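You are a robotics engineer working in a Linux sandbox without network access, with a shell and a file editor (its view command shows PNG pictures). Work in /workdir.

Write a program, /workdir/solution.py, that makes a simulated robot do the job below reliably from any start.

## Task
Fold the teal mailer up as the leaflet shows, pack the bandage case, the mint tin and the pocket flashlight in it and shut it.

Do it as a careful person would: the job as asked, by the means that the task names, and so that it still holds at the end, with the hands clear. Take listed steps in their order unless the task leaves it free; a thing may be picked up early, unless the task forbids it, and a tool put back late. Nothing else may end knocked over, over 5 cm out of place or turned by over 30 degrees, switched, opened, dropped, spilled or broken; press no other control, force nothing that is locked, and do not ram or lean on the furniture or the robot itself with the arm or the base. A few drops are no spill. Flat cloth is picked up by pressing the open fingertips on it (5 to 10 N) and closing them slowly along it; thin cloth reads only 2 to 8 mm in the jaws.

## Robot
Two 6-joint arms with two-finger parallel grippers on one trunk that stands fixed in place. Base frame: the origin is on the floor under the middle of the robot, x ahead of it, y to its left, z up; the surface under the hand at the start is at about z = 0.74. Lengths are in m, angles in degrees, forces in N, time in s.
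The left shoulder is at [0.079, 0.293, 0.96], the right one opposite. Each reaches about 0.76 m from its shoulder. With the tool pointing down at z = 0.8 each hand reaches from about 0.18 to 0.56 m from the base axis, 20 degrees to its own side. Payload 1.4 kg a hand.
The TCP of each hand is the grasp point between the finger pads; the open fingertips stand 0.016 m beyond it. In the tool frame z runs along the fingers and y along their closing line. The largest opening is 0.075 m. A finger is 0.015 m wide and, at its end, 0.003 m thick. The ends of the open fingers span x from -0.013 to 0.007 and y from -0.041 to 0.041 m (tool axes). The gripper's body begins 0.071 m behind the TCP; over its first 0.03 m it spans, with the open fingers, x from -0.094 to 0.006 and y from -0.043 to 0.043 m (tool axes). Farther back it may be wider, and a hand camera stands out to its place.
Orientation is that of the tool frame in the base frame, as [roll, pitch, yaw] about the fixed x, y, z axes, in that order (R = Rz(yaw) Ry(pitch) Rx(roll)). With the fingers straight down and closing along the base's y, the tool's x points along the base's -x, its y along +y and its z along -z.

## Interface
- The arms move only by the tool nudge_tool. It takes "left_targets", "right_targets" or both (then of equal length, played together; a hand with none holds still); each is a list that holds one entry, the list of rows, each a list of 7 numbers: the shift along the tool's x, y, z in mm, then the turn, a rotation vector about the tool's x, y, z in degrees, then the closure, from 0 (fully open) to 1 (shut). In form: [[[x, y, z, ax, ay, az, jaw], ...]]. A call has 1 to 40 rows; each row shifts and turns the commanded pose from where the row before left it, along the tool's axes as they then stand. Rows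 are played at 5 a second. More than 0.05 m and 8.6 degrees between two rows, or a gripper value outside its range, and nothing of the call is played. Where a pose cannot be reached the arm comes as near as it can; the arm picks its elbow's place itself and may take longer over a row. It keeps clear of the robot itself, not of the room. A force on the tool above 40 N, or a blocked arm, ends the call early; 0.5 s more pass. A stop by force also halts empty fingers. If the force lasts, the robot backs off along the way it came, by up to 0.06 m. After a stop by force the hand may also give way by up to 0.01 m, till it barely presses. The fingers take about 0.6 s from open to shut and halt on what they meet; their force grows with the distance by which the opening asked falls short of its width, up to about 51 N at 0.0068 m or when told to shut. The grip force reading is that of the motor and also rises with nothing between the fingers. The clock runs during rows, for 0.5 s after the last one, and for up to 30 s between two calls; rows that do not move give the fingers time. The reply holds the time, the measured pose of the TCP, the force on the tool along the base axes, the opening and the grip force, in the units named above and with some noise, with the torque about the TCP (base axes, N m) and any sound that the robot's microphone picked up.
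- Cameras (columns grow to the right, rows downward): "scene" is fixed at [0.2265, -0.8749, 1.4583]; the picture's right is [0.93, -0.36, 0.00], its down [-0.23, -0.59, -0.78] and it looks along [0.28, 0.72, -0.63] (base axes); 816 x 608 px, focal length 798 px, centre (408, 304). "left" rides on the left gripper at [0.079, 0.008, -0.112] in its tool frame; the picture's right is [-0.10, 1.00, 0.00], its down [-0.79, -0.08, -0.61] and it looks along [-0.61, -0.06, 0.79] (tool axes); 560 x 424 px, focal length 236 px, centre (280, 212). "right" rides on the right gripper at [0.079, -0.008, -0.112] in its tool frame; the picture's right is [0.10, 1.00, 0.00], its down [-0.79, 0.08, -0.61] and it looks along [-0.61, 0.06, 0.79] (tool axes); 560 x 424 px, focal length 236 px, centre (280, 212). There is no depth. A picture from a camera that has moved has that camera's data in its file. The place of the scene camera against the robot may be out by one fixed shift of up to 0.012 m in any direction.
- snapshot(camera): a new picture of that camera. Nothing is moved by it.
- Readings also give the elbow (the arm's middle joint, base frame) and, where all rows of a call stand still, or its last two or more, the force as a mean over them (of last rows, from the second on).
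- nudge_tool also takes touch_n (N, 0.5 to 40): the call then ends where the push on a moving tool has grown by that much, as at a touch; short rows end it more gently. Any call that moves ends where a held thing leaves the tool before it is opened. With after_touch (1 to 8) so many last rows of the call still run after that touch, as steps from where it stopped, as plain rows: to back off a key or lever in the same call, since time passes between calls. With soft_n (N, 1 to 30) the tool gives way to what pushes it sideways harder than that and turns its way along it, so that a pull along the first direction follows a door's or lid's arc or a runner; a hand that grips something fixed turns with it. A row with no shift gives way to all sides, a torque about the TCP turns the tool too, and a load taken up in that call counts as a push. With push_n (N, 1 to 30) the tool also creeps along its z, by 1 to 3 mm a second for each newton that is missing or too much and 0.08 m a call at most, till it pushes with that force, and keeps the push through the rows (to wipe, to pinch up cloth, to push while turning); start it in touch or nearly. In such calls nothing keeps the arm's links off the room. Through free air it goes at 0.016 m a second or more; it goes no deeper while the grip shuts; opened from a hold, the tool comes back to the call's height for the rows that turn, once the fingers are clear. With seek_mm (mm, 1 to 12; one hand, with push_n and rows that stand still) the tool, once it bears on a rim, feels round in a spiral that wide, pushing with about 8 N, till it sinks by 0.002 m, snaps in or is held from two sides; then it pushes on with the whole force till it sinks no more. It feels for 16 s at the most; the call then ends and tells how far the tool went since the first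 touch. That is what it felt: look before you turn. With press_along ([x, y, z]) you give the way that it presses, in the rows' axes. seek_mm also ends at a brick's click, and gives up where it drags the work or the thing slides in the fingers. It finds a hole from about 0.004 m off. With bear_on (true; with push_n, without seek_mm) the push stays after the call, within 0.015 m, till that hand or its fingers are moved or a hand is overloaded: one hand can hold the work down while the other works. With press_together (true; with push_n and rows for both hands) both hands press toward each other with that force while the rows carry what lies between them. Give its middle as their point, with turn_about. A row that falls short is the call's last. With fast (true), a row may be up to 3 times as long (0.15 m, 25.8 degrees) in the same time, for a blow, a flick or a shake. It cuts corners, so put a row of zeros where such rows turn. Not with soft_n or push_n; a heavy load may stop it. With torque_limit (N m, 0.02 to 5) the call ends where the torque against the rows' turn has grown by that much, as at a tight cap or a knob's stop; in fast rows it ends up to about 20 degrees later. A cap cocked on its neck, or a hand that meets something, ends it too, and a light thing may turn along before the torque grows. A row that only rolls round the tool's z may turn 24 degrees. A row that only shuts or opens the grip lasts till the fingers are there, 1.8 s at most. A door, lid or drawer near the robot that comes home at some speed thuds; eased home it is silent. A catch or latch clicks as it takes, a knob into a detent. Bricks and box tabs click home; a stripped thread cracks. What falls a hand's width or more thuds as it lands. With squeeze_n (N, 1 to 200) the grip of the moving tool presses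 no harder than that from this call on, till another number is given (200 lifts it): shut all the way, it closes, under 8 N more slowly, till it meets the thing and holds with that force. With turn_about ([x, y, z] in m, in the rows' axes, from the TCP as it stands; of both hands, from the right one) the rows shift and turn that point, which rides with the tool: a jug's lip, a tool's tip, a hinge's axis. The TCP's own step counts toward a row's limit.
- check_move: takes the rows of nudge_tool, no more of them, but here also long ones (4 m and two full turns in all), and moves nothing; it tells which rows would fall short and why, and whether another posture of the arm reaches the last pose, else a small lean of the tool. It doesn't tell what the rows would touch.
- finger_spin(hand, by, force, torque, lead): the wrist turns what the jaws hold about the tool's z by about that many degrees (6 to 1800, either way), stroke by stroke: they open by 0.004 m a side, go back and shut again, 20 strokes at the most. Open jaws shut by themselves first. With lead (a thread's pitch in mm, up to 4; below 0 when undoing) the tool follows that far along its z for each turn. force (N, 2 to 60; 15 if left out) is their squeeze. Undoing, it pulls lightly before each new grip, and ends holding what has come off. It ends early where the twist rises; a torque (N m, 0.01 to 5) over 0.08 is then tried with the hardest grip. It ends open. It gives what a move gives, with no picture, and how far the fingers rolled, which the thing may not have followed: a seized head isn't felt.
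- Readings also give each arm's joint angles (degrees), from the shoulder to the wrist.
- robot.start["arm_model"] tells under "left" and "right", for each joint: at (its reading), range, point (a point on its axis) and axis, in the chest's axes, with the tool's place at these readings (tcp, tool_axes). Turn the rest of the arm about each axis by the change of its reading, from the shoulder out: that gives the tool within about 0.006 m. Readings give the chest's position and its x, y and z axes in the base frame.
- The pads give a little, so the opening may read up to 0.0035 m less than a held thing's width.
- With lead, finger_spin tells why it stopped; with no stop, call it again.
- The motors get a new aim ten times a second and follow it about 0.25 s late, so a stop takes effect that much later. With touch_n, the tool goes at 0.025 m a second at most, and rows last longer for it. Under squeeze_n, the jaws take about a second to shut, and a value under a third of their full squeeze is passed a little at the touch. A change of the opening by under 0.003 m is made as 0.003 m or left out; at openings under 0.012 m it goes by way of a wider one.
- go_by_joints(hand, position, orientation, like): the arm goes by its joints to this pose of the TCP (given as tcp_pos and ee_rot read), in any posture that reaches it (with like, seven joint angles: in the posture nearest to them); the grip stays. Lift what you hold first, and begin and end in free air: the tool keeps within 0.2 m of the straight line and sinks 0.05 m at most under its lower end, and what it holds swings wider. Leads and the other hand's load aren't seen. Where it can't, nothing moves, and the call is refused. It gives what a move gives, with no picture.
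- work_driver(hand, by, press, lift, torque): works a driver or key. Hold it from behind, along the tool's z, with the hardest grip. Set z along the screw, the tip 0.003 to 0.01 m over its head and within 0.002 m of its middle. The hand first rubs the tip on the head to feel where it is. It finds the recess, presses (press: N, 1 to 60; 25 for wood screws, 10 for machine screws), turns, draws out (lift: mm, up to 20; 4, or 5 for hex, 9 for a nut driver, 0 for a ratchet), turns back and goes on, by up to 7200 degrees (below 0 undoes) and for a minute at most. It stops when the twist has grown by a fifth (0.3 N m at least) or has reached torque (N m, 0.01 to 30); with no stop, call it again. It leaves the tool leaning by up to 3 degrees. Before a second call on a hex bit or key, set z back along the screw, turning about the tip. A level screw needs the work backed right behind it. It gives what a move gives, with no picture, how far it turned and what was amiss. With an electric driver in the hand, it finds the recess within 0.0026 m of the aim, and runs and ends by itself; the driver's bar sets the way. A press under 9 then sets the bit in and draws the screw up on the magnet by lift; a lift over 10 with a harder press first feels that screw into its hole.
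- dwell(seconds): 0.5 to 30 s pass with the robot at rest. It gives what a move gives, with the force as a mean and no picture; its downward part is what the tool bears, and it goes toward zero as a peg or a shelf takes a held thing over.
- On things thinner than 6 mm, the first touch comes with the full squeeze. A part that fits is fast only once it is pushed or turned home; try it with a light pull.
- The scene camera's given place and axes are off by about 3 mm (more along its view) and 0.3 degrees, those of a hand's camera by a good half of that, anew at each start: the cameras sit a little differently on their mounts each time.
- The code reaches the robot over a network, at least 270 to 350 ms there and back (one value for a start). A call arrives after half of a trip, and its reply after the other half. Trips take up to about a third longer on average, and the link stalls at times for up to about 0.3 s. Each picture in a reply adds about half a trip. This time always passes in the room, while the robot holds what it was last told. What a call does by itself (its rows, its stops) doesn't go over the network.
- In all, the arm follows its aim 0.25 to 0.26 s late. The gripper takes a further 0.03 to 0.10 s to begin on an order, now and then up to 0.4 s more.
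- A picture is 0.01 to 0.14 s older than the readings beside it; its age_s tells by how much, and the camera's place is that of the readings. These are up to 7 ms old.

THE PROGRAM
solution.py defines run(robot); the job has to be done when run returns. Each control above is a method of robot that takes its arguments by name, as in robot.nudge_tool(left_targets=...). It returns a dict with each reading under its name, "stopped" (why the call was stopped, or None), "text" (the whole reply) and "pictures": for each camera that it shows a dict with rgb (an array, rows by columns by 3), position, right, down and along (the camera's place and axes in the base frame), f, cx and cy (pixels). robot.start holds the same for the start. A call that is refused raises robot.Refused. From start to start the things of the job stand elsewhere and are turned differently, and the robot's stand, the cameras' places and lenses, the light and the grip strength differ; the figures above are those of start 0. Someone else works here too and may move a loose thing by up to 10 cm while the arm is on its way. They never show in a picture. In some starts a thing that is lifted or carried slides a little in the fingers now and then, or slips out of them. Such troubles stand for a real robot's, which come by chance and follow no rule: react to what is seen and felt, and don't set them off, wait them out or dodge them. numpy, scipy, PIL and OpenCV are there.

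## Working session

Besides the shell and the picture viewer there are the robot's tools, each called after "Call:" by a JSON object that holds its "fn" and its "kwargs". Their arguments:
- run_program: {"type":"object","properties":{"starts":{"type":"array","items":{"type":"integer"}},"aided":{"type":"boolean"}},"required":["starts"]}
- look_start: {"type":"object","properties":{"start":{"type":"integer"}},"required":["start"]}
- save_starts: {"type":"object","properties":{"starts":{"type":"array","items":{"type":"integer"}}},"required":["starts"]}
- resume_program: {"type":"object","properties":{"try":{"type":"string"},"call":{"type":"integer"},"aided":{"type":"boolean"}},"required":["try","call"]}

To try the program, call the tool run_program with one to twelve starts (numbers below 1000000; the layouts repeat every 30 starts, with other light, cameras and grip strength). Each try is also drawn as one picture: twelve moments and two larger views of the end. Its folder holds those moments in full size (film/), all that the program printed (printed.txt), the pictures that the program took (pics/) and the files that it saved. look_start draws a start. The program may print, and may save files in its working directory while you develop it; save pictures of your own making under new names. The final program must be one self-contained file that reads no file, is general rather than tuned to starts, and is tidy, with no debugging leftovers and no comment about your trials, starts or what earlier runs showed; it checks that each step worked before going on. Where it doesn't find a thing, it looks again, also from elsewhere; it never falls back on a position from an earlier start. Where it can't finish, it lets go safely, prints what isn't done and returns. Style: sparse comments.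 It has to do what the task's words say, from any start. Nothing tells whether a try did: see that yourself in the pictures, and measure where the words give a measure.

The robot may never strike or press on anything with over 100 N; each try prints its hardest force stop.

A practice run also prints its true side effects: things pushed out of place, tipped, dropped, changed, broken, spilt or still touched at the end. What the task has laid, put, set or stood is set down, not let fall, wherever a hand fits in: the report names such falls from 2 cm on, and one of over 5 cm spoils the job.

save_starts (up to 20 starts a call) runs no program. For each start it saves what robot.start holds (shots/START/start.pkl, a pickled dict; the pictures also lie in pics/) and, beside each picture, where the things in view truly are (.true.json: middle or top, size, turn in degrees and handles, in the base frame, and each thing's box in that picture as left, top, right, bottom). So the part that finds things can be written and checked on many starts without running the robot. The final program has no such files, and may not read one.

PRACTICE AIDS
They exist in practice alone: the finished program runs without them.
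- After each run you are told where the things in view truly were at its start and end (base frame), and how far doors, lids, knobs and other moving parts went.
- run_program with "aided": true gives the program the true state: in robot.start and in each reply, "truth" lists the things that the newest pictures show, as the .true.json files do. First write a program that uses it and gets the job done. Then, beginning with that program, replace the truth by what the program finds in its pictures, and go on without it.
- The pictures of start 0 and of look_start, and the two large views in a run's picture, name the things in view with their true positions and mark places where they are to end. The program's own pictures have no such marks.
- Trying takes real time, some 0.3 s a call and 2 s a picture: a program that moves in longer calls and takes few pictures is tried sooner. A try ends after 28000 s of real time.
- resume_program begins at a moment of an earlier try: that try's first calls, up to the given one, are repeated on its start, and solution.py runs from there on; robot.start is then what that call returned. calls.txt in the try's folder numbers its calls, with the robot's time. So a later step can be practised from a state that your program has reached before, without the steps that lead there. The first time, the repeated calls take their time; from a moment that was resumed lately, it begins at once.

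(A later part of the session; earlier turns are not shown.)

```bash
cd /workdir && wc -l src/*
```

```text
  101 src/a_geo.py
  121 src/b_vis.py
  175 src/c_bot.py
  247 src/d_fold.py
   45 src/dbg.py
  115 src/e_items.py
  115 src/f_job.py
  919 total
```

```bash
cd /workdir && cat src/a_geo.py
```

```text
import re
import cv2
import numpy as np
from scipy.ndimage import map_coordinates
from scipy.optimize import least_squares
from scipy.spatial.transform import Rotation
HANDS=('left','right');SIDE={'left':-1,'right':1};OTHER={'left':'right','right':'left'}
TABLE=740.;CARD=2.5
def V(*a): return np.array(a,float)
UP=V(0,0,1);DOWN=np.diag([-1.,1,-1])
def norm(v): return np.linalg.norm(v)
def unit(v): return np.asarray(v,float)/norm(v)
def sind(a): return np.sin(np.radians(a))
def cosd(a): return np.cos(np.radians(a))
def ray(a): return V(cosd(a),sind(a))
def heading(v): return np.degrees(np.arctan2(v[1],v[0]))
def wrap(a,period=360): return (a+period/2)%period-period/2
def rv(v): return cv2.Rodrigues(np.radians(np.asarray(v,float)))[0]
def logR(R): return np.degrees(Rotation.from_matrix(R).as_rotvec())
def Rz(a): return rv([0,0,a])
def posed(points,pose):
    """Points of a thing on the table at pose (x, y, yaw), in the base frame."""
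    return np.asarray(points,float)@Rz(pose[2]).T+V(pose[0],pose[1],TABLE)
def grid(*axes): return np.stack(np.meshgrid(*axes,indexing='ij'),-1).reshape(-1,len(axes))
def border(polygon,step):
    """Points along a closed polygon and its direction at each."""
    points,tangents=[],[];polygon=np.asarray(polygon,float)
    for a,b in zip(polygon,np.roll(polygon,-1,0)):
        n=max(1,round(norm(b-a)/step));points+=[a+(b-a)*(i+.5)/n for i in range(n)];tangents+=[unit(b-a)]*n
    return np.array(points),np.array(tangents)
def rectangle(x,y,z=0): return np.array([(-x,-y,z),(x,-y,z),(x,y,z),(-x,y,z)],float)
class Chain:
    """Kinematics of one arm's six moving joints."""
    MOVING=[0,1,3,4,5,6]
    def __init__(s,model,chest):
        s.at=np.array(model['at'])[s.MOVING];s.range=np.array(model['range'])[s.MOVING]
        s.axes=np.array([unit(model['axis'][i]) for i in s.MOVING]);s.points=np.array(model['point'])[s.MOVING]*1000+chest
        s.p0=np.array(model['tcp'])*1000+chest;s.R0=Rotation.from_matrix(np.array(model['tool_axes']).T).as_matrix()
    def links(s,q):
        R,t,axes,points=np.eye(3),np.zeros(3),[],[]
        for axis,point,turn in zip(s.axes,s.points,q-s.at):
            axes.append(R@axis);points.append(R@point+t);Q=rv(axis*turn);t=t+R@(point-Q@point);R=R@Q
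        return R@s.p0+t,R@s.R0,np.array(axes),np.array(points)
    def pose(s,q): return s.links(q)[:2]
    def jacobian(s,q):
        p,R,axes,points=s.links(q)
        return p,R,np.vstack([np.cross(axes,p-points).T*np.pi/180,axes.T])
    def solve(s,p,R,q):
        """Joint angles near q for a tool pose, and the error that is left."""
        weight=V(1,1,1,3,3,3)
        for _ in range(40):
            p1,R1,J=s.jacobian(q);error=np.r_[p-p1,logR(R@R1.T)]*weight
            if np.abs(error).max()<.02: break
            J=J*weight[:,None];step=np.linalg.solve(J.T@J+.02*np.eye(6),J.T@error);q=q+step*min(1,20/np.abs(step).max())
        return q,norm(error)
    def nearest(s,p,R,q):
        """As solve, but off the joints' limits and a straight elbow, at the cost of the tool's tilt."""
        def error(q): p1,R1=s.pose(q);return np.r_[p-p1,logR(R@R1.T)/2]
        low,high=s.range[:,0]+V(2,2,26,2,2,2),s.range[:,1]-2;free=s.solve(p,R,q)[0]
        return free if ((low<free)&(free<high)).all() else least_squares(error,np.clip(q,low+.1,high-.1),bounds=(low,high),max_nfev=25).x
    def margin(s,q): return min((q-s.range[:,0]).min(),(s.range[:,1]-q).min())
def arc(x,y,r,a0,a1,n=5): return [tuple(V(x,y)+r*ray(a)) for a in np.linspace(a0,a1,n)]
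def blank():
    """Each panel's parent, crease point, outward direction and outline. X is right, Y toward the lid."""
    panels={'base':(None,None,None,[(-103.2,-61.5),(103.2,-61.5),(103.2,61.5),(-103.2,61.5)]),
       'front':('base',(0,-61.5),(0,-1),[(-99.8,-61.5),(-99.8,-132)]+arc(0,-132,10,180,0,7)+[(99.8,-132),(99.8,-61.5)]),
       'back':('base',(0,61.5),(0,1),[(-99.8,61.5),(99.8,61.5),(99.8,132.6),(-99.8,132.6)]),
       'lid':('back',(0,132.6),(0,1),[(-92.2,132.6),(92.2,132.6),(92.2,252),(-92.2,252)]),
       'tuck':('lid',(0,252),(0,1),[(-88,252),(88,252)]+arc(68,296,20,0,90)+arc(-68,296,20,90,180))}
    ear=[(99.8,64.5),(158,64.5),(158,115),(137,129),(99.8,129)]
    sides={'front ear':('front',[(x,-y) for x,y in np.roll(ear,-1,0)[::-1]]),'back ear':('back',ear),
        'outer':('base',[(103.2,-61.5),(174.3,-61.5),(174.3,61.5),(103.2,61.5)]),
        'top':('outer',[(174.3,-61.5),(181.1,-61.5),(181.1,61.5),(174.3,61.5)]),
        'inner':('top',[(181.1,-58.5),(251,-56),(251,56),(181.1,58.5)]),
        'wing':('lid',[(92.2,135.6),(102.2,136.6),(119.2,144.6),(138.2,162.6),(154.2,185.6),(155.2,222.6),(92.2,243.6)])}
    for hand,side in SIDE.items():
        for name,(parent,outline) in sides.items():
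            parent=f'{hand} {parent}' if parent in sides else parent
            panels[f'{hand} {name}']=(parent,(side*outline[0][0],0),(side,0),[(side*x,y) for x,y in outline][::side])
    return {name:(*panel[:3],np.array(panel[3])) for name,panel in panels.items()}
PANELS=blank();CREASES=list(PANELS)[1:]
EDGES={name:border(panel[3],6) for name,panel in PANELS.items()}
def frames(angles):
    """Turn and shift that take each panel from the flat blank to its folded place."""
    out={'base':(np.eye(3),np.zeros(3))}
    for name in CREASES:
        parent,crease,outward,_=PANELS[name];R,t=out[parent]
        Q=rv(V(outward[1],-outward[0],0)*angles[name]);c=V(*crease,CARD/2);out[name]=R@Q,t+R@(c-Q@c)
    return out
def fold(names,flat,angles):
    out=np.empty_like(flat)
    for name,(R,t) in frames(angles).items(): mine=names==name;out[mine]=flat[mine]@R.T+t
    return out
def card_points(angles,step=24):
    """Points spread over the card and round its panels."""
    out=[]
    for name,(R,t) in frames(angles).items():
        outline=PANELS[name][3];middle=outline.mean(0)
        P=np.vstack([middle+(border(outline,step/k)[0]-middle)*k for k in(.9,.5)])
        out.append(np.c_[P,np.full(len(P),CARD/2)]@R.T+t)
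    return np.vstack(out)
```

```bash
cd /workdir && cat src/c_bot.py
```

```text
STIFFNESS=np.radians([80,80,80,10,10,10.])*1000
FRICTION=V(.28,.65,.55,.35,.42,.38)
SIZES={'left':6,'right':6,'box':3,'scene':6,'left mount':3,'right mount':3,**dict.fromkeys(CREASES,1)}
AT={name:np.arange(end-size,end) for (name,size),end in zip(SIZES.items(),np.cumsum(list(SIZES.values())))}
CAMERAS=('scene',*HANDS)
class Trouble(Exception):
    """A step didn't go as planned."""
class Goal:
    """True pose of the TCP, jaw closure, the force to put on the work and the tool point that puts it."""
    def __init__(s,p,R,jaw,F=(0,0,0),point=(0,0,16)): s.p=V(*p);s.R=R;s.jaw=jaw;s.F=V(*F);s.point=V(*point)
    def tip(s): return s.p+s.R@s.point
    def toward(s,other,u):
        R=s.R@rv(logR(s.R.T@other.R)*u);point=s.point+(other.point-s.point)*u
        return Goal(s.tip()+(other.tip()-s.tip())*u-R@point,R,s.jaw+(other.jaw-s.jaw)*u,s.F+(other.F-s.F)*u,point)
    def but(s,shift=(0,0,0),jaw=None,F=None): return Goal(s.p+shift,s.R,s.jaw if jaw is None else jaw,s.F if F is None else F,s.point)
    def slack(s): return s.but(F=(0,0,0))
def aim(tip,along,plate,jaw=1,finger=None,F=(0,0,0),depth=16):
    """Goal with the fingers along one direction and their plates toward another; finger picks one of the two tips."""
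    z=unit(along);x=unit(z*(plate@z)-plate);R=np.stack([x,np.cross(z,x),z],1)
    point=V(0,0 if finger is None else np.sign(finger@R[:,1])*(1-jaw)*37.5,depth)
    return Goal(tip-R@point,R,jaw,F,point)
class Command:
    """What an arm was last told: pose, joint angles, the way friction acts, a correction, and the goal behind it."""
    def __init__(s,pose,q,drag,trim,goal): s.pose,s.q,s.drag,s.trim,s.goal=pose,q,drag,trim,goal
class Bot:
    """Moves the soft arms to true poses, and tracks joint errors, cameras, box and creases in one Kalman filter."""
    def __init__(s,robot):
        s.robot=robot;s.last=robot.start;s.clicks=0;s.leaflet=None;s.held={};s.cmd={}
        s.white={name:white_level(picture) for name,picture in robot.start['pictures'].items()}
        s.chain={h:Chain(robot.start['arm_model'][h],V(*s.last['chest position'])*1000) for h in HANDS}
        s.x=np.zeros(sum(SIZES.values()));s.P=np.eye(len(s.x))*.1;s.doubt('scene',(8,8,8,0,0,0))
        for h in HANDS: s.doubt(h,(1,1.5,2,2.5,1.5,2));s.doubt(h+' mount',1.5);s.resync(h,1-s.opening(h)/75)
    def call(s,control,**arguments):
        try: reply=getattr(s.robot,control)(**arguments)
        except s.robot.Refused as error: raise Trouble(str(error)) from error
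        if 'left_tcp_pos' in reply: s.last=reply
        s.clicks+=str(reply.get('heard','')).count('click')
        return reply
    def reading(s,h): return V(*s.last[h+'_tcp_pos'])*1000,Rotation.from_euler('xyz',s.last[h+'_ee_rot'],degrees=True).as_matrix()
    def joints(s,h): return s.chain[h].solve(*s.reading(h),V(*s.last[h+'_joint angles'])[Chain.MOVING])[0]
    def true(s,h): return s.chain[h].pose(s.joints(h)+s.x[AT[h]])
    def force(s,h): return V(*s.last.get(h+'_mean force',s.last[h+'_contact_force']))
    def opening(s,h): return s.last[h+'_opening']*1000
    def goal(s,h): return s.cmd[h].goal
    def lag(s,h): p,R=s.true(h);return s.goal(h).tip()-p-R@s.goal(h).point
    def box(s): return s.x[AT['box']]
    def angle(s,crease): return s.x[AT[crease][0]]
    def angles(s): return dict(zip(CREASES,s.x[-len(CREASES):]))
    def tip_in_box(s,h): return (s.goal(h).tip()-s.lag(h)-posed((0,0,0),s.box()))@Rz(s.box()[2])
    def resync(s,h,jaw): s.cmd[h]=Command(s.reading(h),s.joints(h),np.zeros(6),np.zeros(6),Goal(*s.true(h),jaw))
    def doubt(s,name,sigma,value=None):
        i=AT[name]
        if value is not None: s.x[i]=value;s.P[i,:]=0;s.P[:,i]=0
        s.P[i,i]+=np.square(sigma)
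    def at(s,h,point,along=(0,0,-1),plate=(0,1,0),jaw=1,finger=None,F=(0,0,0),depth=16):
        """Goal in the box's frame, written for the right hand and mirrored for the left."""
        M=Rz(s.box()[2])*V(SIDE[h],1,1)
        return aim(posed((0,0,0),s.box())+M@point,M@along,M@plate,jaw,None if finger is None else M@finger,M@F,depth)
    def margin(s,h,goal):
        """Degrees that the joints have to spare at a goal; below zero where it is out of reach."""
        chain=s.chain[h];q,error=chain.solve(goal.p,goal.R,V(-heading(goal.p-chain.points[0]),25,85,65,90,0))
        return min(chain.margin(q),q[2]-28)-10*error
    def command(s,h,before,goal):
        """Aim beyond the goal by what the joints give under its force and their friction."""
        chain,offset=s.chain[h],s.x[AT[h]];q=chain.nearest(goal.p,goal.R,before.q+offset)-offset
        drag=np.clip(before.drag+(q-before.q)/.25,-1,1);trim=before.trim*np.exp(-np.abs(q-before.q).max()/15)
        J=chain.jacobian(q+offset)[2];torque=np.degrees(J[:3].T@goal.F)+J[3:].T@np.cross(goal.R@goal.point,goal.F)
        told=q+torque/STIFFNESS+drag*FRICTION+trim
        s.log_limit(h,told,goal)
        return Command(chain.pose(np.clip(told,chain.range[:,0]+1,chain.range[:,1]-1)),q,drag,trim,goal)
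    def plan(s,ways,step,turn):
        """One command per row and hand, the hands keeping pace from goal to goal."""
        plans={h:[s.cmd[h]] for h in ways}
        for i in range(max(map(len,ways.values()))):
            legs={h:(plans[h][-1].goal,way[min(i,len(way)-1)]) for h,way in ways.items()}
            n=max(max(norm(b.p-a.p)/step,norm(logR(a.R.T@b.R))/turn,norm(b.F-a.F)/4,abs(b.jaw-a.jaw)*3,1) for a,b in legs.values());n=int(np.ceil(n-1e-6))
            for k in range(n):
                new={h:s.command(h,plans[h][-1],a.toward(b,(k+1)/n)) for h,(a,b) in legs.items()};old={h:plans[h][-1].pose for h in ways}
                shifts={h:(c.pose[0]-old[h][0],logR(old[h][1].T@c.pose[1])) for h,c in new.items()}
                m=int(max(max(norm(d)/48,norm(w)/8.4) for d,w in shifts.values()))+1
                for h,c in new.items():
                    for u in np.arange(1,m+1)/m: plans[h].append(Command((old[h][0]+shifts[h][0]*u,old[h][1]@rv(shifts[h][1]*u)),c.q,c.drag,c.trim,c.goal))
        return plans
    def move(s,ways,step=30,turn=7,hold=0,carrying=False,**options):
        """Take the hands through their goals. Card that leaves the fingers ends the move only when carrying."""
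        plans={h:plan+plan[-1:]*hold for h,plan in s.plan(ways,step,turn).items()}
        def row(a,b):
            (p0,R0),(p1,R1)=a.pose,b.pose
            return np.r_[R0.T@(p1-p0),logR(R0.T@R1),np.clip(b.goal.jaw,0,1)].round(5).tolist()
        for first in range(0,max(map(len,plans.values()))-1,40):
            parts={h:plan[first:first+41] for h,plan in plans.items()}
            reply=s.call('nudge_tool',**{h+'_targets':[list(map(row,part,part[1:]))] for h,part in parts.items()},**options)
            short={h:int(re.search(r'row (\d+)',str(v)).group(1)) for h in ways for k,v in reply.items() if k.startswith(h+' hand out of reach')}
            stop=re.search(r'row (\d+)',str(reply['stopped']));last=min([*short.values(),int(stop.group(1)) if stop else 40])
            for h,part in parts.items():
                s.cmd[h]=part[min(last,len(part)-1)]
                if reply['stopped'] or h in short: s.resync(h,s.goal(h).jaw)
                s.doubt(h,.05+.25*np.minimum(np.abs(s.cmd[h].q-part[0].q)/10,1))
            if 'held thing left' in str(reply['stopped']) and not carrying:
                return s.move({h:[c.goal for c in plan[min(first+last,len(plan)-1):]] for h,plan in plans.items()},step,turn,**options)
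            if reply['stopped'] or short: raise Trouble(reply['stopped'] or 'a pose is out of reach')
    def settle(s,h,tolerance=1.,tries=2):
        for _ in range(tries):
            if norm(s.lag(h))<=tolerance: return
            c=s.cmd[h];error=c.q-s.joints(h);c.trim=c.trim+np.clip(error,-1,1)*.7;c.drag=np.clip(c.drag+error/1.2,-1,1)
            s.move({h:[c.goal]})
    def view(s,name):
        view=View(name,s.call('snapshot',camera=name)['pictures'][name],s.white[name])
        if name in HANDS:
            view.q=s.joints(name);p,R=s.chain[name].pose(view.q);view.p0=R.T@(view.p0-p);view.R0=R.T@view.R0
        view.R,view.p=s.camera(view,s.x);return view
    def camera(s,view,x):
        error=x[AT[view.name]]
        if view.name=='scene': return rv(error[3:])@view.R0,view.p0+error[:3]
        p,R=s.chain[view.name].pose(view.q+error);return R@view.R0,p+R@(view.p0+x[AT[view.name+' mount']])
    def from_box(s,view,x):
        R,p=s.camera(view,x);B=Rz(x[AT['box']][2]);return B.T@R,B.T@(p-posed((0,0,0),x[AT['box']]))
    def match(s,view,x,radius):
        """Distances in pixels from the expected silhouette to the edges seen, and how they change with the state."""
        def angles(x): return dict(zip(CREASES,x[-len(CREASES):]))
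        names,flat,pixels,normals=outline(view,s.from_box(view,x),angles(x));offsets,found=find_edges(view,pixels,normals,radius)
        names,flat,normals,pixels=names[found],flat[found],normals[found],(pixels+offsets[:,None]*normals)[found];X=fold(names,flat,angles(x))
        def errors(y,X): return ((view.project(X,s.from_box(view,y))[0]-pixels)*normals).sum(1)
        error=errors(x,X);J=np.zeros((len(error),len(x)))
        for name in('box',view.name,view.name+' mount',*CREASES):
            for i in AT.get(name,()):
                y=x.copy();y[i]+=.02;J[:,i]=(errors(y,fold(names,flat,angles(y)) if name in CREASES else X)-error)/.02
        return error,J
    def refine(s,views,radii=(16,10,6,4,3,3)):
        x=s.x.copy();prior=np.linalg.inv(s.P)
        for radius in radii:
            error,J=map(np.concatenate,zip(*(s.match(view,x,radius) for view in views)));dx=0*x
            for scale in(radius/2,radius/4,radius/5):
                weight=1/(1+((error+J@dx)/scale)**2)**2/max(1.2,radius/2.5)**2
                H=J.T@(J*weight[:,None])+prior;dx=-np.linalg.solve(H,J.T@(weight*error)+prior@(x-s.x))
            x+=dx
        s.x,s.P=x,np.linalg.inv(H)
        for view in views: view.R,view.p=s.camera(view,x)
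    def card_evidence(s,view):
        """Evidence for card at half size, without the leaflet's teal drawings."""
        evidence=cv2.resize(view.evidence('card')[1:-1,1:-1],(round(view.w/2),round(view.h/2)),interpolation=cv2.INTER_AREA)
        if s.leaflet is not None:
            pixels,depth=view.project(posed(on_leaflet(np.linspace(20,420,9),np.linspace(0,300,7)),s.leaflet))
            if (depth>60).sum()>2: cv2.fillConvexPoly(evidence,cv2.convexHull(np.int32(pixels[depth>60]/2)),0)
        return evidence
    def stray(s,views):
        """Share of the teal in the views that lies off the expected card."""
        seen=off=0
        for view in views:
            teal=s.card_evidence(view)>.7;mask=silhouette(view,s.from_box(view,s.x),s.angles(),.5)[0]
            seen+=teal.sum();off+=(teal&(cv2.dilate(mask,np.ones((5,5),np.uint8))==0)).sum()
        return off/(seen+200)
    def scan(s,views,crease):
        """Try all angles of a crease, and take another than the expected one where the views speak for it."""
        seen=[(view,s.from_box(view,s.x),s.card_evidence(view)) for view in views];now=s.angle(crease)
        def score(a): return sum((silhouette(view,pose,{**s.angles(),crease:a},.5)[0]*e).sum()/200 for view,pose,e in seen)
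        best=max(np.arange(-40 if 'ear' in crease or crease=='lid' else 0,125,5),key=lambda a:score(a)-abs(a-now)/60)
        if abs(best-now)>8 and score(best)-score(now)>.4: s.log('  scan',crease,now,best,score(best)-score(now));s.doubt(crease,5,best)
    def search(s,views,span=(120,120,30),step=(12,12,5)):
        pose,scores=seek(views,'card',weighted(card_points(s.angles(),40)),s.box(),span,step,pull=.0005)
        s.doubt('box',(8,8,3),pose);return scores
    def look(s,*cameras,creases=()):
        """Update the filter from new pictures. Where they don't fit it, search for the box and the named creases."""
        views=[s.view(name) for name in cameras];before=s.x.copy(),s.P.copy();s.refine(views);stray=s.stray(views)
        if stray>.012:
            first=s.x,s.P;s.x,s.P=before;s.search(views)
            for crease in creases: s.scan(views,crease)
            s.refine(views);s.log('  searched',stray,s.stray(views),s.box())
            if s.stray(views)>.7*stray: s.x,s.P=first
        for view in views: view.R,view.p=s.camera(view,s.x)
        known=s.angles()
        for crease in creases: s.scan(views,crease)
        if known!=s.angles(): s.refine(views)
        s.show(views)
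        return views
```

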